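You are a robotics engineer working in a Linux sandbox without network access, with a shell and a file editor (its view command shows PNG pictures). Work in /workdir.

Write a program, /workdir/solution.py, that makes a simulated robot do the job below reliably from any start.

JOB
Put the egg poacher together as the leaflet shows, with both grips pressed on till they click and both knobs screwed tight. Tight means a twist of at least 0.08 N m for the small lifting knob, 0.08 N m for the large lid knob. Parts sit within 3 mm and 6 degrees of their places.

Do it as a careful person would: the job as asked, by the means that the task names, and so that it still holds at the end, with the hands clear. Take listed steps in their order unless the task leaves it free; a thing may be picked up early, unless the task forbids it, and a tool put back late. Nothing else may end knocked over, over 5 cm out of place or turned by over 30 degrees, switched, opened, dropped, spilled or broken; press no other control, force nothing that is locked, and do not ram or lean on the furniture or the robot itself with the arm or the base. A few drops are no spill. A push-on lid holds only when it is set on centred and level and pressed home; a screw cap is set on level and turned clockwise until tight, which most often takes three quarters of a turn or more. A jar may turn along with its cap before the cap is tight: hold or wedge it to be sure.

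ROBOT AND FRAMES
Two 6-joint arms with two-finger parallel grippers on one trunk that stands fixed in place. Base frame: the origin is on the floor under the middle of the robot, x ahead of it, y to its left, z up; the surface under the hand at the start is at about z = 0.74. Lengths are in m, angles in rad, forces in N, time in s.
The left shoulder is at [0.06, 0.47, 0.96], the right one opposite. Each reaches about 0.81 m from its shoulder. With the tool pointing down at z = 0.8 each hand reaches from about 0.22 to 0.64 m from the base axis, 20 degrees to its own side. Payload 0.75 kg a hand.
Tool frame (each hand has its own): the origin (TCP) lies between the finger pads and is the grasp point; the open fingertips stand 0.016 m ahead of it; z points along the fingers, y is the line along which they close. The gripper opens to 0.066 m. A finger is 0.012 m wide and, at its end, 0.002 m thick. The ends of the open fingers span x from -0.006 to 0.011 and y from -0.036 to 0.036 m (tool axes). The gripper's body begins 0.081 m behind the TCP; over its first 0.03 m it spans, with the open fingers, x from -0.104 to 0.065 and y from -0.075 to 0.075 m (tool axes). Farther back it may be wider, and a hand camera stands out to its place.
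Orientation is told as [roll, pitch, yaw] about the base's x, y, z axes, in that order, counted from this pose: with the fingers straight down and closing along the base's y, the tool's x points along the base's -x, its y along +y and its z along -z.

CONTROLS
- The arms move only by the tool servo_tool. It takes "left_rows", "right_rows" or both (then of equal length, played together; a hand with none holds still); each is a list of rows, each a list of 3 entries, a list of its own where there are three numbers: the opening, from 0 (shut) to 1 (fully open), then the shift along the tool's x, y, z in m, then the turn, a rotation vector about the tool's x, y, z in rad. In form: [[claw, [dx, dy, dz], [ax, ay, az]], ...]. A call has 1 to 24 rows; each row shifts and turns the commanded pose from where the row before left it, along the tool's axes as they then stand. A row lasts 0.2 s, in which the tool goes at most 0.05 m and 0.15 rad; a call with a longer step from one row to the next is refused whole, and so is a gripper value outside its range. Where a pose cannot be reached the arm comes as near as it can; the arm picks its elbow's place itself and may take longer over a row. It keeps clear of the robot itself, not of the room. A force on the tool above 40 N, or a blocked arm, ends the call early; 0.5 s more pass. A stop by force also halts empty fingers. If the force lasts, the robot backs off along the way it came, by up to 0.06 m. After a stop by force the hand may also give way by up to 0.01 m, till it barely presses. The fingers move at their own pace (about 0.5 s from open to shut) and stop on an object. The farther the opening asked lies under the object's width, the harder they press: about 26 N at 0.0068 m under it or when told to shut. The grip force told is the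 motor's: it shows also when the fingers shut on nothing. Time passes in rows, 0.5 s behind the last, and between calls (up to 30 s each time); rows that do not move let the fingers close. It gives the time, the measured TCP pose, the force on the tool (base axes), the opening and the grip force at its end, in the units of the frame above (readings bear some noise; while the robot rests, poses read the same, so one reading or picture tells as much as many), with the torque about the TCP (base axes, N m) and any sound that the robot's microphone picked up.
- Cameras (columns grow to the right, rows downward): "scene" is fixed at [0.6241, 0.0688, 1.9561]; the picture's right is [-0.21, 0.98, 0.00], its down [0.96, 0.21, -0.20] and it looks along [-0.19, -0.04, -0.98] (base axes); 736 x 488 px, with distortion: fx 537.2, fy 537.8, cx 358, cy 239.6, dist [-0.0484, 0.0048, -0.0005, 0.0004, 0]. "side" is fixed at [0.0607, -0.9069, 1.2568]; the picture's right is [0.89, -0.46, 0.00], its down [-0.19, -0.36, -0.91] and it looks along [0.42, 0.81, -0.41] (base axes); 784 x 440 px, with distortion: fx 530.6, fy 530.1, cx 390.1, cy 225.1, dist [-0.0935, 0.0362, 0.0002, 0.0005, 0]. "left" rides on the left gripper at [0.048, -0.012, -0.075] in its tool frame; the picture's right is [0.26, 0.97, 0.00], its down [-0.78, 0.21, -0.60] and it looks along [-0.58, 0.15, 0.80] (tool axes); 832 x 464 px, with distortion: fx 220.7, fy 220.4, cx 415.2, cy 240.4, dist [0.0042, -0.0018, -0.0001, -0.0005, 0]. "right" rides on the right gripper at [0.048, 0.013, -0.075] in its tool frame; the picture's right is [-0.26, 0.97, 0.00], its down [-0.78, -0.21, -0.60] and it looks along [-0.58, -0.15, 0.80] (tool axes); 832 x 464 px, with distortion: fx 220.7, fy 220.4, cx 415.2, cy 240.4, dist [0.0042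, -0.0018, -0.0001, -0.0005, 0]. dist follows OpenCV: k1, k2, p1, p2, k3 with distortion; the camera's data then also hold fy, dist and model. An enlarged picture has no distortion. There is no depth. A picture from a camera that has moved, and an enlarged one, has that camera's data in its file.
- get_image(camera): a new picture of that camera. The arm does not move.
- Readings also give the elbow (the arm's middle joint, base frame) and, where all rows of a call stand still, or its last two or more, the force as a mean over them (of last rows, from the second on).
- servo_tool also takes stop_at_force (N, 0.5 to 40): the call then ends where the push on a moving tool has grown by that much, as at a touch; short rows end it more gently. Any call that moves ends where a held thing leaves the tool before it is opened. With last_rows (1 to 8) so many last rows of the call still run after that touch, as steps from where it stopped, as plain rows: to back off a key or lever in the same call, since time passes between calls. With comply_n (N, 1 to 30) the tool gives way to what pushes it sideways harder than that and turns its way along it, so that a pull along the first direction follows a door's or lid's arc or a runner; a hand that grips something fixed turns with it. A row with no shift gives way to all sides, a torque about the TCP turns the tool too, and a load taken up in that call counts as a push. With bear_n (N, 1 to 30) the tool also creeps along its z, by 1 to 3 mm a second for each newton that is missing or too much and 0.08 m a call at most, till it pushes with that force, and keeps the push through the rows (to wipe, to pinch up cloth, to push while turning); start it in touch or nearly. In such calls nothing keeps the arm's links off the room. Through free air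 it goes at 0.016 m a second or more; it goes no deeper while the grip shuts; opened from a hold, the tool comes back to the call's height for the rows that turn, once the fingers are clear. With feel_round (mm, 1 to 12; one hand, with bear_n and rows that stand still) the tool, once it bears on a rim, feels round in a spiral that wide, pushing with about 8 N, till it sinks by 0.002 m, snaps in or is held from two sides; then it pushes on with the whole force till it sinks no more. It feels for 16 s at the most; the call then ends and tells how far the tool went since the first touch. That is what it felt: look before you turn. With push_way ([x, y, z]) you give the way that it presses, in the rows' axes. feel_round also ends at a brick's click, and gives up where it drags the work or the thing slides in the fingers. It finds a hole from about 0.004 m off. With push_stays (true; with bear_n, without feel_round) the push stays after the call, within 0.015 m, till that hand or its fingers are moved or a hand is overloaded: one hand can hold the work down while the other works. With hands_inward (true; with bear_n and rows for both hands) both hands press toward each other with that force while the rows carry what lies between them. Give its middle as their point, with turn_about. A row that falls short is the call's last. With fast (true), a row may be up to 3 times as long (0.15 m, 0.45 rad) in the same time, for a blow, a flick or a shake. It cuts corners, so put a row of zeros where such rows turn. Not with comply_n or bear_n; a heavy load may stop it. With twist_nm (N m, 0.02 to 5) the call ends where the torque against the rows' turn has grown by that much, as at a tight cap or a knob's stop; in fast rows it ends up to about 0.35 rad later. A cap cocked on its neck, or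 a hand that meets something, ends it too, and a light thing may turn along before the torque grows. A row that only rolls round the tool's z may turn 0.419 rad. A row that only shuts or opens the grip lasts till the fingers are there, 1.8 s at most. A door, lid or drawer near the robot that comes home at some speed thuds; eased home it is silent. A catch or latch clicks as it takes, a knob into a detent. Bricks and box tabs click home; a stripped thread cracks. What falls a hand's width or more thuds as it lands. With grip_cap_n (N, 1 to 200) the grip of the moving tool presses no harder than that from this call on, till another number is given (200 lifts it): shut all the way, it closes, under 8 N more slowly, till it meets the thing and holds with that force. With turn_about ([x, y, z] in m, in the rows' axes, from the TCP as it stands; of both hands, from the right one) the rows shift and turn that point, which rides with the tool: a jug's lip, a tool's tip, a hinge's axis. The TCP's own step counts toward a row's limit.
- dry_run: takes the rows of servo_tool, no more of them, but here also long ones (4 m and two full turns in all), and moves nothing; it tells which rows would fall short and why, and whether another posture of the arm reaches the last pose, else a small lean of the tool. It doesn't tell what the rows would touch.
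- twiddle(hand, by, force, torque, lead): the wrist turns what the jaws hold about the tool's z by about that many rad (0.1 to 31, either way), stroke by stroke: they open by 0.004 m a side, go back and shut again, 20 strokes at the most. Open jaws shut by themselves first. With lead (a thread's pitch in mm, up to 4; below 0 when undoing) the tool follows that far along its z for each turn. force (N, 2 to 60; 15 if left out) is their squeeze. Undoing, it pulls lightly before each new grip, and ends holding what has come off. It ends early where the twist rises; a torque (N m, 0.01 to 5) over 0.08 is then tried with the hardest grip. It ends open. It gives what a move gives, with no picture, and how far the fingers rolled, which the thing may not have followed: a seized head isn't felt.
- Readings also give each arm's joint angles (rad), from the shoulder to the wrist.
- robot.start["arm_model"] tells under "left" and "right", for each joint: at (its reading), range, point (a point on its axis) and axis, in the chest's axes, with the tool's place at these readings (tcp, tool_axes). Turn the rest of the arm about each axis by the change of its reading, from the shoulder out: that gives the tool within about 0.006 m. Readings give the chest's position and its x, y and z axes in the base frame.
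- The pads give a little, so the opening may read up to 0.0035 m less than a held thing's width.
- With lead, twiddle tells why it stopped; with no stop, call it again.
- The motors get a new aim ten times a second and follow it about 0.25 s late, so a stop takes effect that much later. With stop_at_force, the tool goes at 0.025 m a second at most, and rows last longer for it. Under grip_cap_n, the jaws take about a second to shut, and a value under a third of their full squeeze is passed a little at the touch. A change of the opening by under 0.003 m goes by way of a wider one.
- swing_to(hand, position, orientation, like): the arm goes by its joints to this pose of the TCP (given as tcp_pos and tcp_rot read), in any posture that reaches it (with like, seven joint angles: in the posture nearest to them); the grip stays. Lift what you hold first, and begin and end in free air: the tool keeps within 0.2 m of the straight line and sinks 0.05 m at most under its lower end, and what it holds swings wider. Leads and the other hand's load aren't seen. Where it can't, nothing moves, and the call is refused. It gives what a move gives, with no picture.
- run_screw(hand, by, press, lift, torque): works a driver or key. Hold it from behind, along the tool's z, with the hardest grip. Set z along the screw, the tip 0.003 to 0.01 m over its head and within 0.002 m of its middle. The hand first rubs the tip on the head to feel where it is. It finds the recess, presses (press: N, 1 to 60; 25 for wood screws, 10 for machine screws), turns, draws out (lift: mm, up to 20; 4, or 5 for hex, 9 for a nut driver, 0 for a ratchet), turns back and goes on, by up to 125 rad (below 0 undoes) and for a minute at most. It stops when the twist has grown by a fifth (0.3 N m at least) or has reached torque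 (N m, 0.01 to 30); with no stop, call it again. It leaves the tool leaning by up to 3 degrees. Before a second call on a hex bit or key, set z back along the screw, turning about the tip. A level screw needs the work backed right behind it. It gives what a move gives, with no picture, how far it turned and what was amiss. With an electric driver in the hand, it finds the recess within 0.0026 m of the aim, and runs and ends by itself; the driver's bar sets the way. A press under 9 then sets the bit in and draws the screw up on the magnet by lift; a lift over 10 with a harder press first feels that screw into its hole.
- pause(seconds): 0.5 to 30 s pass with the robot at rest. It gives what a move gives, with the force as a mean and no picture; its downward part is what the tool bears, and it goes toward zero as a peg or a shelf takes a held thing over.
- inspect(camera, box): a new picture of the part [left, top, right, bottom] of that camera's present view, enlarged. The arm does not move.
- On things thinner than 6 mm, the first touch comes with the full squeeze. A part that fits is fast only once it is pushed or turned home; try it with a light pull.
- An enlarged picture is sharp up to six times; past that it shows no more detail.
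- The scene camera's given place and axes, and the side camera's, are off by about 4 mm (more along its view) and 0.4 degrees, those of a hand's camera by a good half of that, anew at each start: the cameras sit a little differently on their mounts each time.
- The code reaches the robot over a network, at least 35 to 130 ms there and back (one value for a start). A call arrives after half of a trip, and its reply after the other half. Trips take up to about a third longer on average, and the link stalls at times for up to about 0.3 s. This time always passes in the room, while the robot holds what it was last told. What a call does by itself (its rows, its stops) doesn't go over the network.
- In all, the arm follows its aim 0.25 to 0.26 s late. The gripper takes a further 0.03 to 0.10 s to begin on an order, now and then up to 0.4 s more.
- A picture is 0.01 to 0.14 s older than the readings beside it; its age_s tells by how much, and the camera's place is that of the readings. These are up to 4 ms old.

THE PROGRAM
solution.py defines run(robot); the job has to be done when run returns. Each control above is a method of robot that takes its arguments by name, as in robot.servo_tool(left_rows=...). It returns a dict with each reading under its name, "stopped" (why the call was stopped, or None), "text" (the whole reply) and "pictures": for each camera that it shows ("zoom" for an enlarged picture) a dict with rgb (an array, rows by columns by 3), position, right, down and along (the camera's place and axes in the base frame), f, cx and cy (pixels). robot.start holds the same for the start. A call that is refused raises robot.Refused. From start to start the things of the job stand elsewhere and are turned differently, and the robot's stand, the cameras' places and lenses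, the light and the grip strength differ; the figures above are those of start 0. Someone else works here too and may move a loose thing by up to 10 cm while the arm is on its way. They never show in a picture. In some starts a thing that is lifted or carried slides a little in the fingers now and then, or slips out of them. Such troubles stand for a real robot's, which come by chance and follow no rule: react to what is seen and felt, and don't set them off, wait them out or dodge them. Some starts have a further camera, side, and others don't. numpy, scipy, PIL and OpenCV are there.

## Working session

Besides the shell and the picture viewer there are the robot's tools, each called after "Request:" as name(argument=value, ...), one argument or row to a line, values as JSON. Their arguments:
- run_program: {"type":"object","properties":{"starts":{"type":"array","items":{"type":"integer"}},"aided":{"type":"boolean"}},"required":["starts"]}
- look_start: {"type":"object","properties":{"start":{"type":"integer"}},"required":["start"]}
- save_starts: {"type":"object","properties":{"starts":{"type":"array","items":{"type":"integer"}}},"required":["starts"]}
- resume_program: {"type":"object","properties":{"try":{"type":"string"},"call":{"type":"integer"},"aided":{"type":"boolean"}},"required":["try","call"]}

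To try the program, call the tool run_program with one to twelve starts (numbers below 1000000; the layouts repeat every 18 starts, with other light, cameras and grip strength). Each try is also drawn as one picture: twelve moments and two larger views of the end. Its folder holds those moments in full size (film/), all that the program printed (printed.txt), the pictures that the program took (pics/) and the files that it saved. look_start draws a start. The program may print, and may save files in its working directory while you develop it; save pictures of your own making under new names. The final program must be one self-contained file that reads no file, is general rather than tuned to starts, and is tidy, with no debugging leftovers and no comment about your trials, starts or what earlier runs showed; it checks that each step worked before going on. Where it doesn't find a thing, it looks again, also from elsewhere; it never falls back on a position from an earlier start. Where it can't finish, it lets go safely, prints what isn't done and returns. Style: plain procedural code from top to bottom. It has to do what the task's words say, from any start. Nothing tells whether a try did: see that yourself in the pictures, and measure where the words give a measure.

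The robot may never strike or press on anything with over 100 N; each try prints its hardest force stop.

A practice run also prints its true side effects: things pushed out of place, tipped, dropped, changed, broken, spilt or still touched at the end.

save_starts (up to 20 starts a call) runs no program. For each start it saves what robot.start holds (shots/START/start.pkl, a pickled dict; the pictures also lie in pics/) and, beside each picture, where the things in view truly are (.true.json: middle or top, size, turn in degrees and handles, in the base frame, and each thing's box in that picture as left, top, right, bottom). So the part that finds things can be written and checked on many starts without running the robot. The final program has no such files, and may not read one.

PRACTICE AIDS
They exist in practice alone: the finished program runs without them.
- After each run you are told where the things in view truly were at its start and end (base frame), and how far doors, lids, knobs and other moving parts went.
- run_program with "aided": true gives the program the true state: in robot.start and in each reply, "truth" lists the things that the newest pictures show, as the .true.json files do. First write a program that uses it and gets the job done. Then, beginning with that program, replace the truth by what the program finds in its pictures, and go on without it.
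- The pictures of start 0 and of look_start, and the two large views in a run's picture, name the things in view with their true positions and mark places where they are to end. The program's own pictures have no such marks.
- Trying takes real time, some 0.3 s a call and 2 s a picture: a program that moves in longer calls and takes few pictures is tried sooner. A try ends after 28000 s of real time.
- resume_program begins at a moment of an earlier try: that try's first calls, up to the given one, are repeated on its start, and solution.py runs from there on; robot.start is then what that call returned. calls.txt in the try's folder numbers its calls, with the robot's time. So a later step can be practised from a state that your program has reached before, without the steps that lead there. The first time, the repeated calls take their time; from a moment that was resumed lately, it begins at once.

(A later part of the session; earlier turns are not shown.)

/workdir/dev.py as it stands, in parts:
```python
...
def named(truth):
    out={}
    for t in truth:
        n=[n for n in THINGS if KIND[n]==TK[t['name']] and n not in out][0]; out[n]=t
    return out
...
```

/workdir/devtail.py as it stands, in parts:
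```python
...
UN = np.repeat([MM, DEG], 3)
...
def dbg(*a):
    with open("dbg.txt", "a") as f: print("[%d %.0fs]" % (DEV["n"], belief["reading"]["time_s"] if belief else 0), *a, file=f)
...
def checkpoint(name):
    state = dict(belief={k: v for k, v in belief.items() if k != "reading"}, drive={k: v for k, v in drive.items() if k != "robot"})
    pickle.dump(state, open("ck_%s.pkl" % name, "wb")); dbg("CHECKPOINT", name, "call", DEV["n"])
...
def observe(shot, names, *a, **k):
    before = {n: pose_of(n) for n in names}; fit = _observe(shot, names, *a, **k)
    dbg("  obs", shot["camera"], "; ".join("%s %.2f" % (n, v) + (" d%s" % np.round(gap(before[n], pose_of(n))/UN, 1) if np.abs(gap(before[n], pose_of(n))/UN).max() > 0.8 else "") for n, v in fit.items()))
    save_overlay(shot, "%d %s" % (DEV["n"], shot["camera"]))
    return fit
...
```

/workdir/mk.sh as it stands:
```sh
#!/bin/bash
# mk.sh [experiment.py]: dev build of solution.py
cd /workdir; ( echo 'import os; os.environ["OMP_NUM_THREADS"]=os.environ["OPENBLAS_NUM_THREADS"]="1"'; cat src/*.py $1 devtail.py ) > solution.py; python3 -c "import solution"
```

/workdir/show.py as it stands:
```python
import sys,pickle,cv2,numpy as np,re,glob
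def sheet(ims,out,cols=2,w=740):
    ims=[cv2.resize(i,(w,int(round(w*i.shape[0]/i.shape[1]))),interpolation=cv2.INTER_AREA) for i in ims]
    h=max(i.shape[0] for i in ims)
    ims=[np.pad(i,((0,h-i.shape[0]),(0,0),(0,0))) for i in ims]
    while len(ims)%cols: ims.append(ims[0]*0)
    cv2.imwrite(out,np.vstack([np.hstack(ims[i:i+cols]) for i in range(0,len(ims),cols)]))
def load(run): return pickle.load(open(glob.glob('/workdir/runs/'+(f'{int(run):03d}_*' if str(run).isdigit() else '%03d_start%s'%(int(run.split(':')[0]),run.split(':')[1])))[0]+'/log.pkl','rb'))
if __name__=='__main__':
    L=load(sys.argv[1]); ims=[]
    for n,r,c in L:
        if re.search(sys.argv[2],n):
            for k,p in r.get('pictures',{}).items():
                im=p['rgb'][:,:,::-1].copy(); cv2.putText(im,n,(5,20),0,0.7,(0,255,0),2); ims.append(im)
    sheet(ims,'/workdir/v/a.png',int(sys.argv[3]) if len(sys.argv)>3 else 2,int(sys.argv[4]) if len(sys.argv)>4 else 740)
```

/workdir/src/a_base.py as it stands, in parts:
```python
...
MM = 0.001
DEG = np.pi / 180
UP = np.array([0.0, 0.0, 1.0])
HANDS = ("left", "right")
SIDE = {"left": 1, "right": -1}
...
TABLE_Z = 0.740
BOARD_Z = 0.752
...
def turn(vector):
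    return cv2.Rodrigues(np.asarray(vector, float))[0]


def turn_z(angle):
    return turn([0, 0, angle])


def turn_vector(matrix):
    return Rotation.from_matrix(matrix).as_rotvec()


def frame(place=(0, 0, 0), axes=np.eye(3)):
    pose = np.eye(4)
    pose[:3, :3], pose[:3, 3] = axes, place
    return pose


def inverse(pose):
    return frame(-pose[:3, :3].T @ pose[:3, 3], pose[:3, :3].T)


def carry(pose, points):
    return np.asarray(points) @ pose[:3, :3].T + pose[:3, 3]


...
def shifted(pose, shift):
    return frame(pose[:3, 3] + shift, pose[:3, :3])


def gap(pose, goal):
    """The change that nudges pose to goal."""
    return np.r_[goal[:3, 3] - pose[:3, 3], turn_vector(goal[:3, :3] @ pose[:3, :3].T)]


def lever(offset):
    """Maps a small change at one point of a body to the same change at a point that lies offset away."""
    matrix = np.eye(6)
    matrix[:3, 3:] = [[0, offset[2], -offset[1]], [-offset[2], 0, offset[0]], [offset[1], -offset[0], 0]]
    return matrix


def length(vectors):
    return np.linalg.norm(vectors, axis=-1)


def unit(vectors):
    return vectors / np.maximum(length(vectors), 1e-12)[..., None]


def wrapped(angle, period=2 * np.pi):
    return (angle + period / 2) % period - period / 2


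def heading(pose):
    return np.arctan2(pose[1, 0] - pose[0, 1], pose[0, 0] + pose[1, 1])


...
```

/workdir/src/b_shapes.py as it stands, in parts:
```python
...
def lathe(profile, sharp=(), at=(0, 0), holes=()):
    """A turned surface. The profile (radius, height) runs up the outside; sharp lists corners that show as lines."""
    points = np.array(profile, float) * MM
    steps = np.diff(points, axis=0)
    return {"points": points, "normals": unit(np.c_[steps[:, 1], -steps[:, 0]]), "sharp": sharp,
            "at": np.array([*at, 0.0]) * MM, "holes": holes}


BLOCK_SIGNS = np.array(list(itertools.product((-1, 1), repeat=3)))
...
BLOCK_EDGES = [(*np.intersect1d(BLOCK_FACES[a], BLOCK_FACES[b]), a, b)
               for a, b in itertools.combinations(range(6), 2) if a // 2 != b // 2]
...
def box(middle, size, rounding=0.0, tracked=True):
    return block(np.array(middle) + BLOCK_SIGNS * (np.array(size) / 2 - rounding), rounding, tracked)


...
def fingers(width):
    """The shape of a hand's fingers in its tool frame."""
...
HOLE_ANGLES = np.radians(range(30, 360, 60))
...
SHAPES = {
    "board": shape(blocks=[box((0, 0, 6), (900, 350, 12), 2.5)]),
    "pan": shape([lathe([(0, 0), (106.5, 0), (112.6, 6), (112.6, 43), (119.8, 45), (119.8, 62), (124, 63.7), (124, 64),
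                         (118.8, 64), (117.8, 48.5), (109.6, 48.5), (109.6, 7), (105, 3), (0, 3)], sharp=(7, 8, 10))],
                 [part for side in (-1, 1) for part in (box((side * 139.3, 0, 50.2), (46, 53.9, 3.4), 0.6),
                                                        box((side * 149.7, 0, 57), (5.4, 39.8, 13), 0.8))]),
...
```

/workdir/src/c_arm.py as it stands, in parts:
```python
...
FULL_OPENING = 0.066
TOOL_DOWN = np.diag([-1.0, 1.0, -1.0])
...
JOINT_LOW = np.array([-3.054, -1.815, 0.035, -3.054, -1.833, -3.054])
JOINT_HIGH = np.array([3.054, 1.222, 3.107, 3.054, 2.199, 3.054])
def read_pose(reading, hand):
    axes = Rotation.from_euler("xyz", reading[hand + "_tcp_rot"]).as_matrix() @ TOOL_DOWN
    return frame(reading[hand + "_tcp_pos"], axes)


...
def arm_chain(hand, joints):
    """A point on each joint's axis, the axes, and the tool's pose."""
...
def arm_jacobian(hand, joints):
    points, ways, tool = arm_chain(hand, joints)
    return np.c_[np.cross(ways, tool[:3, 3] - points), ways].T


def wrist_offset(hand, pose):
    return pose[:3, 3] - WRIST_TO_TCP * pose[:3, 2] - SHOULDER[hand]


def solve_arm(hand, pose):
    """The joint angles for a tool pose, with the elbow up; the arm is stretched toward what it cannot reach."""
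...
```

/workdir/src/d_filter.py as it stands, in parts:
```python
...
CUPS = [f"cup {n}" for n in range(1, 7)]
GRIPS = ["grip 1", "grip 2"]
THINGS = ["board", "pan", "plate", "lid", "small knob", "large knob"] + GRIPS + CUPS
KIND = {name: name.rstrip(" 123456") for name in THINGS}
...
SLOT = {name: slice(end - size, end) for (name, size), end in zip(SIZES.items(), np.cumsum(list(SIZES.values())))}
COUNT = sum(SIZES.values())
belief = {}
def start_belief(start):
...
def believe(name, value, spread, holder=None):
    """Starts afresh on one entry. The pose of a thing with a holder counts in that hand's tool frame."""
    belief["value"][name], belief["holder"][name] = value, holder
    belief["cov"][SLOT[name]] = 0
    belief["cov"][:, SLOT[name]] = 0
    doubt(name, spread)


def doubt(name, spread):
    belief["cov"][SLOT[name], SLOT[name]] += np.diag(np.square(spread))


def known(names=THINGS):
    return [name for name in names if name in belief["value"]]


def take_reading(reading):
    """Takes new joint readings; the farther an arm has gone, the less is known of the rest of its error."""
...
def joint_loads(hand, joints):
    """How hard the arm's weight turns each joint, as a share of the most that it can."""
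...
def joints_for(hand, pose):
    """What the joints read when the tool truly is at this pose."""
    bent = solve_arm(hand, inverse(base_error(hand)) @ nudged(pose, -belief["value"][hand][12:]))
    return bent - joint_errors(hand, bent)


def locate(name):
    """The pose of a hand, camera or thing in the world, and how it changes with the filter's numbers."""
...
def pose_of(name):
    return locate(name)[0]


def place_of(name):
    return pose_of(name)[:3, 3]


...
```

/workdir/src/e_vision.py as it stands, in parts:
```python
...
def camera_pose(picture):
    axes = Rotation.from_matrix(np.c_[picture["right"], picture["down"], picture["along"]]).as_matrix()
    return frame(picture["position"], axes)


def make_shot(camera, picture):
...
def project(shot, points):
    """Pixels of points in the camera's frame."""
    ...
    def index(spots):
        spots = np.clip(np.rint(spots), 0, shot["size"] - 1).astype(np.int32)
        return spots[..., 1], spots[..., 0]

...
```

```bash
cd /workdir && python3 - <<'E'
from dev import *
ims=[]
for s in (0,5):
    S=pickle.load(open(f'shots/{s}/start.pkl','rb'))
    for c in('scene','side'):
        if c not in S['pictures']: continue
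        p=S['pictures'][c]; sh=make_shot('scene',p); im=np.uint8(255*(p['rgb'][:,:,::-1]/255)**0.5).copy()
        for x,z,col in((0.17,0.833,(0,255,0)),(0.2,0.833,(0,0,255)),(0.26,0.74,(255,0,0))):
            P=project(sh,carry(inverse(camera_pose(p)),np.linspace([x,-0.6,z],[x,0.6,z],25)))
            for u in P: cv2.circle(im,tuple(np.int32(u)),1,col,-1)
        ims.append(im)
sheet(ims,'v/a.png',2,780)
E
```

```text
(no output)
```

View /workdir/v/a.png

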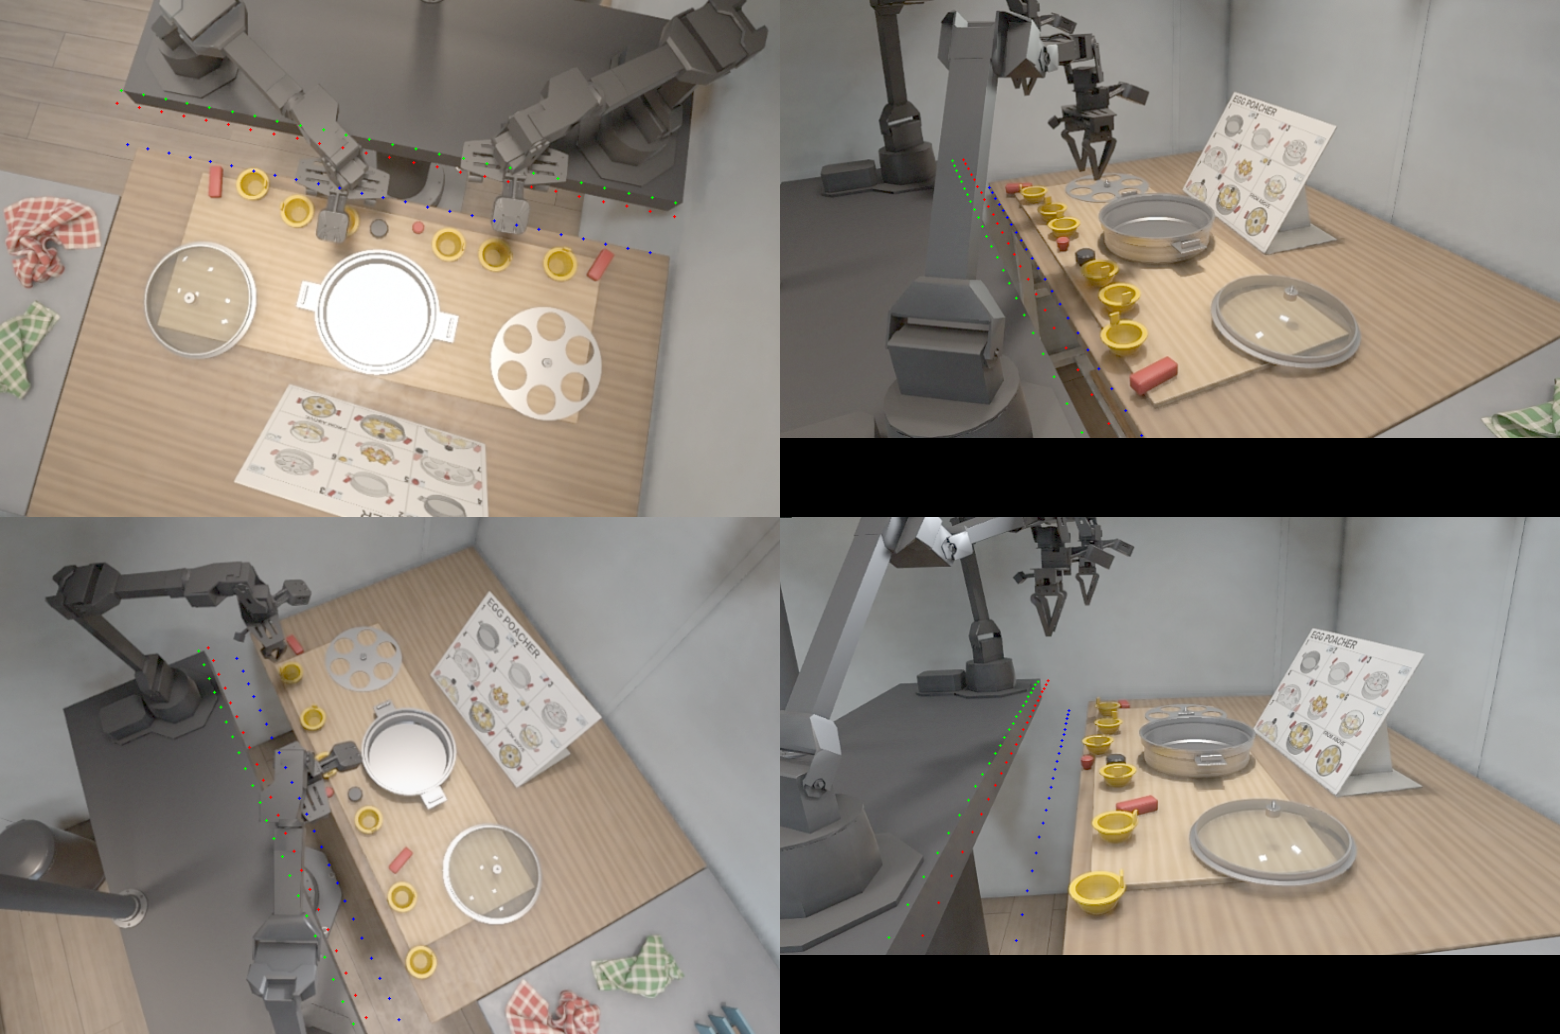

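```bash
cd /workdir
cat > src/f_motion.py <<'E'
# ---------------------------------------------------------------- moving

STIFFNESS = np.array([43.0, 265.0, 227.0, 40.0, 37.0, 10.4])
FULL_REACH = 0.59
STILL = [[0.0] * 3, [0.0] * 3]

drive = {}


def start_drive(robot):
    drive.update(robot=robot, opening={hand: FULL_OPENING for hand in HANDS},
                 way={hand: np.zeros(6) for hand in HANDS}, aim={hand: read_pose(robot.start, hand) for hand in HANDS})


def tool_pose(place, yaw=0.0, lean=(0.0, 0.0)):
    return frame(place, turn([*lean, 0]) @ turn_z(yaw) @ TOOL_DOWN)


def tool_numbers(hand, pose):
    """Place, yaw and lean of a tool pose; the yaw is counted so that the wrist never passes its stop."""
    axis = np.cross(UP, -pose[:3, 2])
    lean = unit(axis) * np.arctan2(length(axis), -pose[2, 2])
    joints = solve_arm(hand, pose)
    near = joints[0] - joints[5] - joints[3] * np.cos(joints[4])
    return np.r_[pose[:3, 3], near + wrapped(heading(turn(-lean) @ pose[:3, :3] @ TOOL_DOWN) - near), lean[:2]]


def straight_path(hand, start, end, step):
    a, b = tool_numbers(hand, start), tool_numbers(hand, end)
    count = int(max(length((b - a)[:3]) / step, length((b - a)[3:]) / 0.12)) + 1
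    return [tool_pose(c[:3], c[3], c[4:]) for c in np.linspace(a, b, count + 1)[1:]]


def within_reach(hand, pose):
    wrist = wrist_offset(hand, pose)
    excess = length(wrist[:2]) - np.sqrt(FULL_REACH ** 2 - wrist[2] ** 2)
    return shifted(pose, -max(excess, 0) * unit(wrist * [1, 1, 0]))


def note_reply(reply):
    before = dict(belief["joints"])
    take_reading(reply)
    for hand in HANDS:
        moved = belief["joints"][hand] - before[hand]
        drive["way"][hand] = np.where(np.abs(moved) > 0.25 * DEG, np.sign(moved), drive["way"][hand])
    return reply


def play(paths, **options):
    """Sends each hand's aim along its path of poses, one row to a pose."""
    count, rows = max(map(len, paths.values())), {}
    for hand, path in paths.items():
        steps = [inverse(a) @ b for a, b in zip([drive["aim"][hand]] + path, path)]
        steps = [[step[:3, 3].tolist(), turn_vector(step[:3, :3]).tolist()] for step in steps]
        rows[hand + "_rows"] = [[float(drive["opening"][hand] / FULL_OPENING), *step]
                                for step in steps + [STILL] * (count - len(path))]
        drive["aim"][hand] = path[-1]
    for first in range(0, count, 24):
        reply = note_reply(drive["robot"].servo_tool(**options, **{key: rows[key][first:first + 24] for key in rows}))
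        if reply["stopped"]:
            for hand in paths:
                drive["aim"][hand], drive["way"][hand] = read_pose(reply, hand), np.zeros(6)
            break
    return reply


def friction_lag(hand):
    """How far each joint trails its aim while it turns."""
    load = abs(joint_loads(hand, belief["joints"][hand])[1])
    return np.array([0.2, 0.12 + 0.75 * load, 0.4, 0.08, 0.06, 0.15]) * DEG


def aim_after(hand, change):
    """The aim that turns the joints by this change, given how they trail their present aim."""
    way = np.where(np.abs(change) > 0.05 * DEG, np.sign(change), drive["way"][hand])
    joints = solve_arm(hand, drive["aim"][hand]) + change + friction_lag(hand) * (way - drive["way"][hand])
    drive["way"][hand] = way
    return arm_chain(hand, joints)[2]


def joint_change(hand, goal, point):
    """How to turn the joints to reach the goal, best at this point of the world.

    The three big joints stick, so the wrist does the work wherever they would have to turn back only a little.
    """
    joints = belief["joints"][hand]
    change = joints_for(hand, goal) - joints
    stuck = (change * drive["way"][hand] <= 0) & (np.abs(change) < [0.2 * DEG, 0.1 * DEG, 0.5 * DEG, 0, 0, 0])
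    slope = np.diag([1, 1, 0.5, 0.04, 0.04, 0.04]) @ lever(point - goal[:3, 3]) @ arm_jacobian(hand, joints + change)
    change[~stuck] += np.linalg.lstsq(np.r_[slope[:, ~stuck], 0.02 * np.eye(6)[:, ~stuck]],
                                      np.r_[slope[:, stuck] @ change[stuck], np.zeros(6)], rcond=None)[0]
    return change * ~stuck


def go(hand, goal, step=0.04, point=None, **options):
    change = joint_change(hand, goal, goal[:3, 3] if point is None else point)
    path = straight_path(hand, drive["aim"][hand], aim_after(hand, change), step)
    return play({hand: path + path[-1:]}, **options)


def settle(hand, goal, tolerance, point=None):
    """Goes to the goal and corrects until the point, which rides with the hand, is within the tolerance sideways."""
    point = goal[:3, 3] if point is None else point
    for _ in range(8):
        miss = carry(pose_of(hand) @ inverse(goal), point) - point
        if length(miss * [1, 1, 0.5]) < tolerance and length(gap(pose_of(hand), goal)[3:]) < 1.2 * DEG:
            break
        go(hand, goal, 0.02, point)


def travel(hand, goal, height):
    """Rises till the tool is at this height, crosses over and comes down to the goal."""
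    aim = drive["aim"][hand]
    end = arm_chain(hand, joints_for(hand, goal))[2]
    tops = [within_reach(hand, shifted(pose, max(height - pose[2, 3], 0) * UP)) for pose in (aim, end)]
    path = [pose for a, b in zip([aim] + tops, tops + [end]) if length(gap(a, b)) > 1e-4
            for pose in straight_path(hand, a, b, 0.04)]
    reply = play({hand: path + [end]})
    if len(path) > 1:
        last = solve_arm(hand, end) - solve_arm(hand, path[-2])
        drive["way"][hand] = np.clip(drive["way"][hand] + last / friction_lag(hand), -1, 1)
    return reply


def set_opening(hand, width, **options):
    drive["opening"][hand] = min(width, FULL_OPENING)
    return play({hand: [drive["aim"][hand]] * 2}, **options)


def grip_width(hand):
    return belief["reading"][hand + "_grip_width"]


def push_felt(hand):
    return belief["reading"][hand + "_force"][2]


def pressing(hand, pose, force):
    """The aim that makes the tool, held up at this pose, push straight down with the force."""
    joints = solve_arm(hand, pose)
    return arm_chain(hand, joints - arm_jacobian(hand, joints)[2] * force / STIFFNESS)[2]


def look(camera, box=None):
    if box is None:
        return make_shot(camera, drive["robot"].get_image(camera=camera)["pictures"][camera])
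    return make_shot(camera, drive["robot"].inspect(camera=camera, box=[int(b) for b in box])["pictures"]["zoom"])


E
cat > src/g_plan.py <<'E'
# ---------------------------------------------------------------- choosing a hand and a hold

FINGERTIP = np.array([3.4, 0, 15.5]) * MM
HAND_BODY = [box((54, 0, -85), (28, 56, 44)), box((-55, 0, -110), (100, 70, 60)), box((0, 0, -155), (70, 110, 150))]
LID_DOME = lathe([(115, 21), (90, 33), (60, 42), (30, 47), (10, 48)])

# Where the fingers hold each kind of part (mm): how far out along its x, how high their ends are, how wide it is.
HOLDS = {"grip": (0, 6, 26), "cup": (31, 33, 3.7), "plate": (0, 5, 19.6), "lid": (0, 50.5, 21.6),
         "small knob": (0, 12, 26), "large knob": (0, 12.5, 40)}


def surface_points(lathes, blocks, spacing=5 * MM):
    points = []
    for part in lathes:
        for radius, height in part["points"]:
            angles = np.linspace(0, 2 * np.pi, int(2 * np.pi * radius / spacing) + 2)
            points.append(part["at"] + np.c_[radius * np.cos(angles), radius * np.sin(angles), height + 0 * angles])
    for part in blocks:
        corners = part["corners"] + 0.8 * part["rounding"] * BLOCK_SIGNS
        points += [np.linspace(corners[a], corners[b], int(length(corners[a] - corners[b]) / spacing) + 2)
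                   for a, b, _, _ in BLOCK_EDGES]
    return np.concatenate(points)


SURFACES = {kind: surface_points([*form["lathes"]] + [LID_DOME] * (kind == "lid"), form["blocks"])
            for kind, form in SHAPES.items()}


def sheet_points(corner, first, second):
    steps = [np.linspace(0, side, int(length(np.array(side)) / 0.018) + 2) for side in (first, second)]
    return (corner + steps[0][:, None] + steps[1]).reshape(-1, 3)


def obstacles(*skipped):
    """Points on the parts, the robot's stand, the leaflet behind the board and what may stand beside the table."""
    x, y, _ = place_of("board")
    room = [sheet_points([0.18, -0.6, 0.835], [-0.1, 0, 0], [0, 1.2, 0]),
            sheet_points([x + 0.19, y - 0.3, TABLE_Z], [0.1, 0, 0.25], [0, 0.6, 0])]
    room += [sheet_points([0.1, y + side * 0.6, TABLE_Z], [0.65, 0, 0], [0, 0, 0.3]) for side in (-1, 1)]
    return np.concatenate(room + [carry(pose_of(name), SURFACES[KIND[name]]) for name in known() if name not in skipped])


def floor_under(points):
    spots = np.abs(carry(inverse(pose_of("board")), points))
    return np.where(np.all(spots[..., :2] < SURFACES["board"].max(0)[:2], -1), BOARD_Z, TABLE_Z)


def clearance(pose, width, points):
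    """How far the fingers, and how far the rest of a hand at this pose, stay from the points and the floor."""
    points = carry(inverse(pose), points[length(points - carry(pose, [0, 0, -0.1])) < 0.17])
    blocks, rooms = fingers(width)["blocks"] + HAND_BODY, {True: [], False: []}
    corners = carry(pose, [part["corners"] for part in blocks])
    for part, height in zip(blocks, np.min(corners[..., 2] - floor_under(corners), 1)):
        rooms[part["tracked"] and part not in HAND_BODY].append(
            (points @ part["normals"].T - part["offsets"]).max(1).min(initial=height))
    return min(rooms[True]), min(rooms[False])


def strain(hand, pose):
    """How awkward a pose is for the arm: 0 is easy, and 1 is as far as it should go."""
    joints, wrist = joints_for(hand, pose), wrist_offset(hand, pose)
    stop = np.minimum(joints - JOINT_LOW, JOINT_HIGH - joints).min()
    return max(0, (length(wrist) - 0.53) / 0.055, 1.3 - stop / (30 * DEG), 1.6 - joints[4] / (20 * DEG),
               (0.22 - length(wrist[:2])) / 0.1, abs(joints[3]) / (40 * DEG) - 1.5)


def pose_cost(hand, pose, width, points, hover):
    """How bad it is to come down to this pose from the hover height; below 1 is good, above 10 is unusable."""
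    worst = max(strain(hand, pose), strain(hand, shifted(pose, hover * UP)) - 0.15)
    if worst > 1.15:
        return np.inf
    tips, body = clearance(pose, width, points)
    tight = max(0, 1.3 - tips / (3 * MM), 1.3 - body / (14 * MM))
    return worst ** 2 + tight ** 2 + 60 * max(worst - 1, tight - 1, 0)


def hold_pose(kind, yaw, pitch, higher=0.0):
    """The tool's pose in the frame of a part that it holds; with a positive pitch it leans to its camera's side."""
    out, height, _ = np.array(HOLDS[kind]) * MM
    axes = turn_z(yaw) @ TOOL_DOWN @ turn([0, -pitch, 0])
    return frame([out, 0, height + higher + 5 * MM * abs(np.sin(pitch))] - axes @ FINGERTIP, axes)


def hold_choices(kind):
    yaws = (-90, 90) if kind in ("grip", "cup") else range(0, 360, 15)
    return [(hold_pose(kind, yaw * DEG, pitch * DEG), (pitch / 60) ** 2) for yaw in yaws for pitch in range(-30, 60, 5)]


def plan_move(name, goals, hover, hands=HANDS):
    """The best way to bring a part to one of the goal poses: its cost, the hand, the hold and that goal's index."""
    kind, points, start, costs = KIND[name], obstacles(name), pose_of(name), {}

    def cost(hand, pose, spare):
        key = (hand, spare, *np.round(pose[:3].ravel(), 3))
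        if key not in costs:
            costs[key] = pose_cost(hand, pose, HOLDS[kind][2] * MM + spare, points, hover)
        return costs[key]

    best = (np.inf, None, None, None)
    for hand, (hold, extra) in itertools.product(hands, hold_choices(kind)):
        ends = [cost(hand, goal @ hold, 6 * MM) for goal in goals]
        if extra + min(ends) < best[0] and extra + min(ends) + cost(hand, start @ hold, 14 * MM) < best[0]:
            best = (extra + min(ends) + cost(hand, start @ hold, 14 * MM), hand, hold, int(np.argmin(ends)))
    return best


E
sed -i 's/HAND_BODY = \[box((54, 0, -85), (28, 56, 44)), box((-55, 0, -110), (100, 70, 60)), box((0, 0, -155), (70, 110, 150))\]/HAND_BODY = [box((54, 0, -85), (28, 56, 44), tracked=False), box((-55, 0, -110), (100, 70, 60), tracked=False),\n             box((0, 0, -155), (70, 110, 150), tracked=False)]/; s/rooms\[part\["tracked"\] and part not in HAND_BODY\]/rooms[part["tracked"]]/' src/g_plan.py
cat >> dev.py <<'E'
def truth_init(truth):
    for n,t in named(truth).items():
        R = turn_z(t['yaw']*DEG) @ turn([0, np.pi/2*(t['tilt'] == 90), 0]); loose = 0 < t['tilt'] < 80
        T = frame(np.array(t['centre']) - R @ UP*t['size'][2]/2, R)
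        if t['tilt'] == 0: T[2, 3] = t['foot_top_z'][0]
        believe(n, T, [1*MM+loose*4*MM]*2+[(3 if loose else 0.3)*MM]+[(5 if loose else 0.1)*DEG]*2+[1*DEG])
import json
def shot_start(s):
    S=pickle.load(open(f'/workdir/shots/{s}/start.pkl','rb')); t=json.load(open(glob.glob(f'/workdir/shots/{s}/pics/*scene*.true.json')[0]))
    return S,t['things']
E
cat > t7.py <<'E'
from dev import *
def pitch(h): return np.arctan2(-h[2,0],-h[2,2])/DEG
for s in range(18):
    S,T=shot_start(s); start_belief(S); truth_init(T); pan=pose_of('pan'); out=[]; t=time.time()
    def do(n,goals,hover=0.03):
        c,h,hold,i=plan_move(n,goals,hover)
        out.append('%s %s %.1f %s'%(n[0]+n[-1],h and h[0],c,'%d'%round(pitch(hold)) if h else '')); believe(n,goals[i or 0],np.zeros(6))
    for g in GRIPS:
        side=np.sign(carry(inverse(pan),place_of(g))[0])
        do(g,[pan@frame([side*0.1497,0,0.052],turn_z(a)) for a in(0,np.pi)])
    do('plate',[pan@frame([0,0,0.0485],turn_z(a*DEG)) for a in range(0,360,60)])
    do('small knob',[pan@frame([0,0,0.07],turn_z(a*DEG)) for a in range(0,360,15)])
    for c in CUPS:
        do(c,[pan@frame([0,0,0.024],turn_z(a))@frame([0.076,0,0]) for a in HOLE_ANGLES],0.055); believe(c,frame([2,0,0]),np.zeros(6))
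    do('lid',[pan@frame([0,0,0.056],turn_z(a*DEG)) for a in range(0,360,15)],0.05)
    do('large knob',[pan@frame([0,0,0.122],turn_z(a*DEG)) for a in range(0,360,15)])
    print(s,' | '.join(out),'%.0fs'%(time.time()-t))
E
python3 t7.py
```

```text
0 g1 l 0.1 -10 | g2 r 0.3 -15 | pe l 0.6 30 | sb l 0.5 30 | c1 l 0.6 -5 | c2 l 0.6 5 | c3 l 0.6 -5 | c4 r 1.1 -15 | c5 r 1.1 -15 | c6 r 1.1 -15 | ld r 0.8 40 | lb l 0.5 30 9s
1 g1 l 0.1 -15 | g2 r 0.5 15 | pe l 0.6 30 | sb l 0.6 25 | c1 l 0.7 -5 | c2 l 0.7 -5 | c3 l 0.7 0 | c4 r 0.7 -5 | c5 r 0.7 -5 | c6 r 0.7 5 | ld r 0.5 35 | lb r 0.5 35 10s
2 g1 l 0.4 -20 | g2 r 0.3 -20 | pe l 1.0 35 | sb l 0.8 35 | c1 l 1.0 25 | c2 l 1.0 -15 | c3 l 0.9 -15 | c4 r 1.2 20 | c5 r 1.2 -20 | c6 r 1.2 -20 | ld r 0.8 40 | lb l 0.7 40 8s
3 g1 l 0.5 0 | g2 r 0.4 -20 | pe l 0.5 30 | sb l 0.4 25 | c1 l 0.6 0 | c2 l 0.5 -5 | c3 l 0.5 0 | c4 r 1.5 25 | c5 r 1.7 25 | c6 r 1.9 25 | ld r 1.1 45 | lb r 1.1 45 9s
4 g1 l 0.1 -5 | g2 r 0.3 20 | pe l 0.2 20 | sb r 0.9 40 | c1 l 0.4 0 | c2 l 0.4 0 | c3 l 0.4 0 | c4 l 1.2 20 | c5 r 1.2 25 | c6 r 1.2 -20 | ld r 0.8 40 | lb l 0.1 15 11s
5 g1 l 0.2 -20 | g2 r 1.6 25 | pe l 0.6 30 | sb l 0.5 30 | c1 l 0.6 -5 | c2 l 0.7 5 | c3 l 0.7 -5 | c4 l 6.3 30 | c5 r 9.1 35 | c6 r 8.8 35 | ld r 1.7 50 | lb l 0.5 30 8s
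6 g1 l 659.8 -15 | g2 r 0.2 -15 | pe l 0.6 30 | sb l 0.5 30 | c1 l 0.6 0 | c2 l 0.6 0 | c3 l 0.6 0 | c4 r 0.9 -5 | c5 r 0.9 -5 | c6 r 0.9 -5 | ld r 0.7 35 | lb l 0.5 35 9s
7 g1 l 0.1 -15 | g2 r 0.3 -20 | pe l 0.6 -30 | sb r 0.9 35 | c1 l 1.3 5 | c2 l 0.7 -5 | c3 l 0.7 -5 | c4 r 1.0 -15 | c5 r 1.0 25 | c6 r 1.0 -15 | ld r 0.7 40 | lb l 0.6 35 8s
8 g1 l 0.1 -15 | g2 r 0.7 -20 | pe l 0.5 30 | sb l 1.0 20 | c1 l 0.5 0 | c2 l 0.5 0 | c3 l 0.5 0 | c4 r 1.7 25 | c5 r 1.5 25 | c6 r 1.6 -20 | ld r 1.0 45 | lb l 0.3 25 9s
9 g1 l 659.8 -10 | g2 r 0.2 -15 | pe l 0.6 30 | sb l 0.6 25 | c1 l 0.6 0 | c2 l 0.6 -5 | c3 l 0.6 0 | c4 r 0.8 -5 | c5 r 0.8 -5 | c6 r 0.8 5 | ld r 0.6 35 | lb l 0.5 35 10s
10 g1 l 0.2 15 | g2 r 0.6 -20 | pe l 0.7 30 | sb l 0.5 30 | c1 l 0.7 5 | c2 l 0.7 5 | c3 l 0.7 5 | c4 r 0.9 -5 | c5 r 0.9 -5 | c6 r 1.0 5 | ld r 0.7 35 | lb l 0.6 35 9s
11 g1 l 0.2 -15 | g2 r 0.3 -15 | pe l 0.8 35 | sb l 0.7 35 | c1 l 0.8 5 | c2 l 0.8 -5 | c3 l 0.8 -5 | c4 r 0.9 -10 | c5 r 1.2 -5 | c6 r 0.9 5 | ld r 0.6 35 | lb r 0.6 40 9s
12 g1 l 1.7 -15 | g2 r 1.0 5 | pe l 0.6 -30 | sb r 0.7 35 | c1 l 0.6 0 | c2 l 0.6 0 | c3 l 0.6 0 | c4 r 0.9 -10 | c5 r 0.9 -5 | c6 r 0.9 -5 | ld r 0.6 35 | lb l 0.3 30 9s
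13 g1 l 0.1 -15 | g2 r 0.2 -20 | pe l 0.6 30 | sb l 1.4 25 | c1 l 0.7 0 | c2 l 0.7 -5 | c3 l 0.7 0 | c4 l 0.7 -5 | c5 r 0.9 20 | c6 r 0.9 -10 | ld r 0.7 35 | lb r 0.7 40 9s
14 g1 l 0.3 -20 | g2 r 0.6 -25 | pe l 1.1 30 | sb l 0.8 35 | c1 l 0.9 -15 | c2 l 0.9 -10 | c3 l 0.9 25 | c4 r 1.8 25 | c5 r 1.6 -20 | c6 r 2.1 20 | ld r 1.1 45 | lb l 0.8 40 8s
15 g1 l 998.0 -25 | g2 r 1.0 -25 | pe l 1.0 35 | sb l 1.4 35 | c1 l 0.9 -10 | c2 l 0.9 20 | c3 l 0.9 -10 | c4 r 1.8 25 | c5 r 1.7 -20 | c6 r 1.6 -20 | ld r 1.0 45 | lb l 0.8 40 8s
16 g1 l 0.1 -15 | g2 r 0.1 -15 | pe l 0.7 35 | sb l 0.5 30 | c1 l 0.7 -5 | c2 l 0.7 -5 | c3 l 0.7 -5 | c4 r 0.7 -5 | c5 r 0.7 -5 | c6 r 0.7 -5 | ld r 0.5 35 | lb r 0.5 35 9s
17 g1 l 0.1 -10 | g2 r 0.3 15 | pe l 0.6 30 | sb l 0.6 35 | c1 l 0.6 0 | c2 l 0.6 -5 | c3 l 0.6 0 | c4 r 0.9 -5 | c5 r 0.9 -5 | c6 r 0.9 -5 | ld r 0.7 35 | lb l 0.5 35 9s
```

```bash
cd /workdir && cat > src/h_hands.py <<'E'
# ---------------------------------------------------------------- taking and bringing parts

TRAVEL_Z = 0.90
LOOSE = np.array([3 * MM, 3 * MM, 0.3 * MM, 0.3 * DEG, 0.3 * DEG, 3 * DEG])
IN_HAND = np.repeat([1.2 * MM, 2.5 * DEG], 3)


def park(hand):
    travel(hand, tool_pose([0.22, 0.3 * SIDE[hand], 1.02], -0.8 * SIDE[hand]), 0.95)


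def glance(hand):
    """Takes a picture with a hand's camera and fits all that is near."""
    near = [name for name in known(THINGS[1:]) if length(place_of(name) - place_of(hand)) < 0.35]
    return observe(look(hand), near + [hand])


def hand_over(name, holder, spread):
    """From now on the part rides with this hand, or with none."""
    pose, slope = locate(name)
    if holder:
        tool, tool_slope = locate(holder)
        slope = np.kron(np.eye(2), tool[:3, :3].T) @ (slope - lever(pose[:3, 3] - tool[:3, 3]) @ tool_slope)
        pose = inverse(tool) @ pose
    mapping = np.eye(COUNT)
    mapping[SLOT[name]] = slope
    belief["cov"] = mapping @ belief["cov"] @ mapping.T
    belief["value"][name], belief["holder"][name] = pose, holder
    doubt(name, spread)


def take(hand, name, hold):
    width = HOLDS[KIND[name]][2] * MM
    drive["opening"][hand] = width + 14 * MM
    travel(hand, shifted(pose_of(name) @ hold, 0.06 * UP), TRAVEL_Z)
    doubt(name, LOOSE)
    glance(hand)
    settle(hand, pose_of(name) @ shifted(hold, 0.02 * UP), 2 * MM)
    glance(hand)
    settle(hand, pose_of(name) @ shifted(hold, 3 * MM * UP), 1.5 * MM)
    settle(hand, pose_of(name) @ hold, 0.8 * MM)
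    hand_over(name, hand, IN_HAND)
    set_opening(hand, 0)
    go(hand, shifted(pose_of(hand), 0.02 * UP), 0.01)
    glance(hand)


def tool_for(hand, name, goal):
    """Where the tool has to be for the part that it holds to be at the goal."""
    return goal @ inverse(belief["value"][name])


def let_go(hand, name, spare):
    hand_over(name, None, IN_HAND)
    set_opening(hand, HOLDS[KIND[name]][2] * MM + spare)


E
cat > e3.py <<'E'
def rep(tag,h,n,goal): dbg(tag,'part-goal',-gap(pose_of(n),goal)/UN,'F',belief['reading'][h+'_force'],belief['reading'][h+'_ft_torque'],'w',grip_width(h),belief['reading'][h+'_finger_force'])
def zoomat(robot,cam,p,size):
    pic=robot.start['pictures'][cam] if cam in robot.start.get('pictures',{}) else robot.get_image(camera=cam)['pictures'][cam]
    sh=make_shot('scene',pic); q=carry(inverse(camera_pose(pic)),p); c=project(sh,q); r=size/q[2]*sh['focal'][0]*np.array([1.5,1])
    robot.inspect(camera=cam,box=[int(x) for x in np.r_[np.maximum(c-r,0),np.minimum(c+r,sh['size'])]])
def calibrate(robot):
    start_belief(robot.start); start_drive(robot); truth_init(robot.start['truth'])
    for h in HANDS: observe(make_shot(h,robot.start['pictures'][h]),THINGS[1:]+[h])
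    for h in HANDS: park(h)
    for h in HANDS:
        for p,y in(([0.4,0.3,0.92],0.6),([0.42,0.2,0.9],-2.0)):
            travel(h,tool_pose(np.array(p)*[1,SIDE[h],1],y*SIDE[h]),0.9); glance(h)
        park(h)
def run(robot):
    calibrate(robot)
    for g in GRIPS:
        side=np.sign(carry(inverse(pose_of('pan')),place_of(g))[0])
        seats=[frame([side*0.1497,0,0.052],turn_z(a)) for a in(0,np.pi)]
        c,h,hold,i=plan_move(g,[pose_of('pan')@s for s in seats],0.03); dbg(g,c,h)
        goal=lambda z=0: shifted(pose_of('pan')@seats[i],z*MM*UP)
        take(h,g,hold); dbg('inhand',gap(inverse(hold),belief['value'][g])/UN,grip_width(h))
        travel(h,tool_for(h,g,goal(35)),TRAVEL_Z); glance(h)
        settle(h,tool_for(h,g,goal(18)),1*MM,goal(18)[:3,3]); glance(h)
        settle(h,tool_for(h,g,goal(14)),0.6*MM,goal(14)[:3,3]); rep('above',h,g,goal())
        checkpoint(g[-1]); zoomat(robot,'side',goal()[:3,3],0.08)
        f0=push_felt(h)
        for z in range(12,-3,-2):
            go(h,tool_for(h,g,goal(z)),0.002,goal(z)[:3,3]); rep('z%d'%z,h,g,goal())
            if push_felt(h)>f0+4: break
        base=drive['aim'][h]; zoomat(robot,'side',goal()[:3,3],0.08)
        for F in range(3,33,3):
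            a=pressing(h,base,F); r=play({h:[a]*3}); rep('F%d'%F,h,g,goal())
            if 'click' in r['text'] or gap(goal(),pose_of(g))[2]<-5*MM: break
        zoomat(robot,'side',goal()[:3,3],0.08)
        play({h:straight_path(h,drive['aim'][h],read_pose(belief['reading'],h),0.003)}); rep('eased',h,g,goal())
        let_go(h,g,8*MM); doubt('pan',LOOSE/2); go(h,shifted(pose_of(h),0.04*UP)); glance(h); rep('left',h,g,goal())
        zoomat(robot,'side',goal()[:3,3],0.08)
        park(h)
    checkpoint('grips')
E
./mk.sh e3.py; ls shots/*/pics/*side*.png | cut -d/ -f2 | sort -n | tr '\n' ' '
```

```text
0 1 2 3 4 5 6 7 8 9 10 11 12 13 14 15 16 17 
```

Request:
run_program(
  starts=[0],
  aided=true,
)

```text
start 0: the program ran to its end; ended at 135 s after 92 calls; force stops 0; side effects: none; picture: runs/007_start0/film.png
truly, at the start (base frame, m): poaching pan middle [0.523, 0.033, 0.784], turned -91.0 degrees; cup plate middle [0.55, 0.397, 0.764], turned 91.0 degrees; poaching cup middle [0.343, 0.387, 0.776], turned 170.0 degrees; poaching cup middle [0.353, 0.25, 0.776], turned 89.0 degrees; poaching cup middle [0.351, 0.15, 0.776], turned 89.0 degrees; poaching cup middle [0.348, -0.08, 0.776], turned -91.0 degrees; poaching cup middle [0.347, -0.18, 0.776], turned -91.0 degrees; poaching cup middle [0.309, -0.289, 0.776], turned 94.0 degrees; poacher lid middle [0.576, -0.344, 0.786], turned -1.0 degrees; pan grip middle [0.324, 0.476, 0.763], turned -113.0 degrees; pan grip middle [0.317, -0.375, 0.763], turned -78.0 degrees; small lifting knob middle [0.326, 0.08, 0.765], turned 55.0 degrees; large lid knob middle [0.347, -0.001, 0.766], turned -91.0 degrees; long beech board middle [0.478, 0.033, 0.746], turned -91.0 degrees
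truly, at the end (base frame, m): poaching pan middle [0.524, 0.032, 0.784], turned -91.0 degrees; cup plate middle [0.549, 0.397, 0.764], turned 91.0 degrees; poaching cup middle [0.343, 0.387, 0.776], turned 170.0 degrees; poaching cup middle [0.353, 0.25, 0.776], turned 89.0 degrees; poaching cup middle [0.351, 0.15, 0.776], turned 89.0 degrees; poaching cup middle [0.348, -0.08, 0.776], turned -91.0 degrees; poaching cup middle [0.347, -0.18, 0.776], turned -91.0 degrees; poaching cup middle [0.309, -0.289, 0.776], turned 94.0 degrees; poacher lid middle [0.576, -0.344, 0.786], turned -1.0 degrees; pan grip middle [0.526, 0.182, 0.814], turned 88.0 degrees; pan grip middle [0.522, -0.118, 0.814], turned 88.0 degrees; small lifting knob middle [0.326, 0.08, 0.765], turned 55.0 degrees; large lid knob middle [0.347, -0.001, 0.766], turned -91.0 degrees
```

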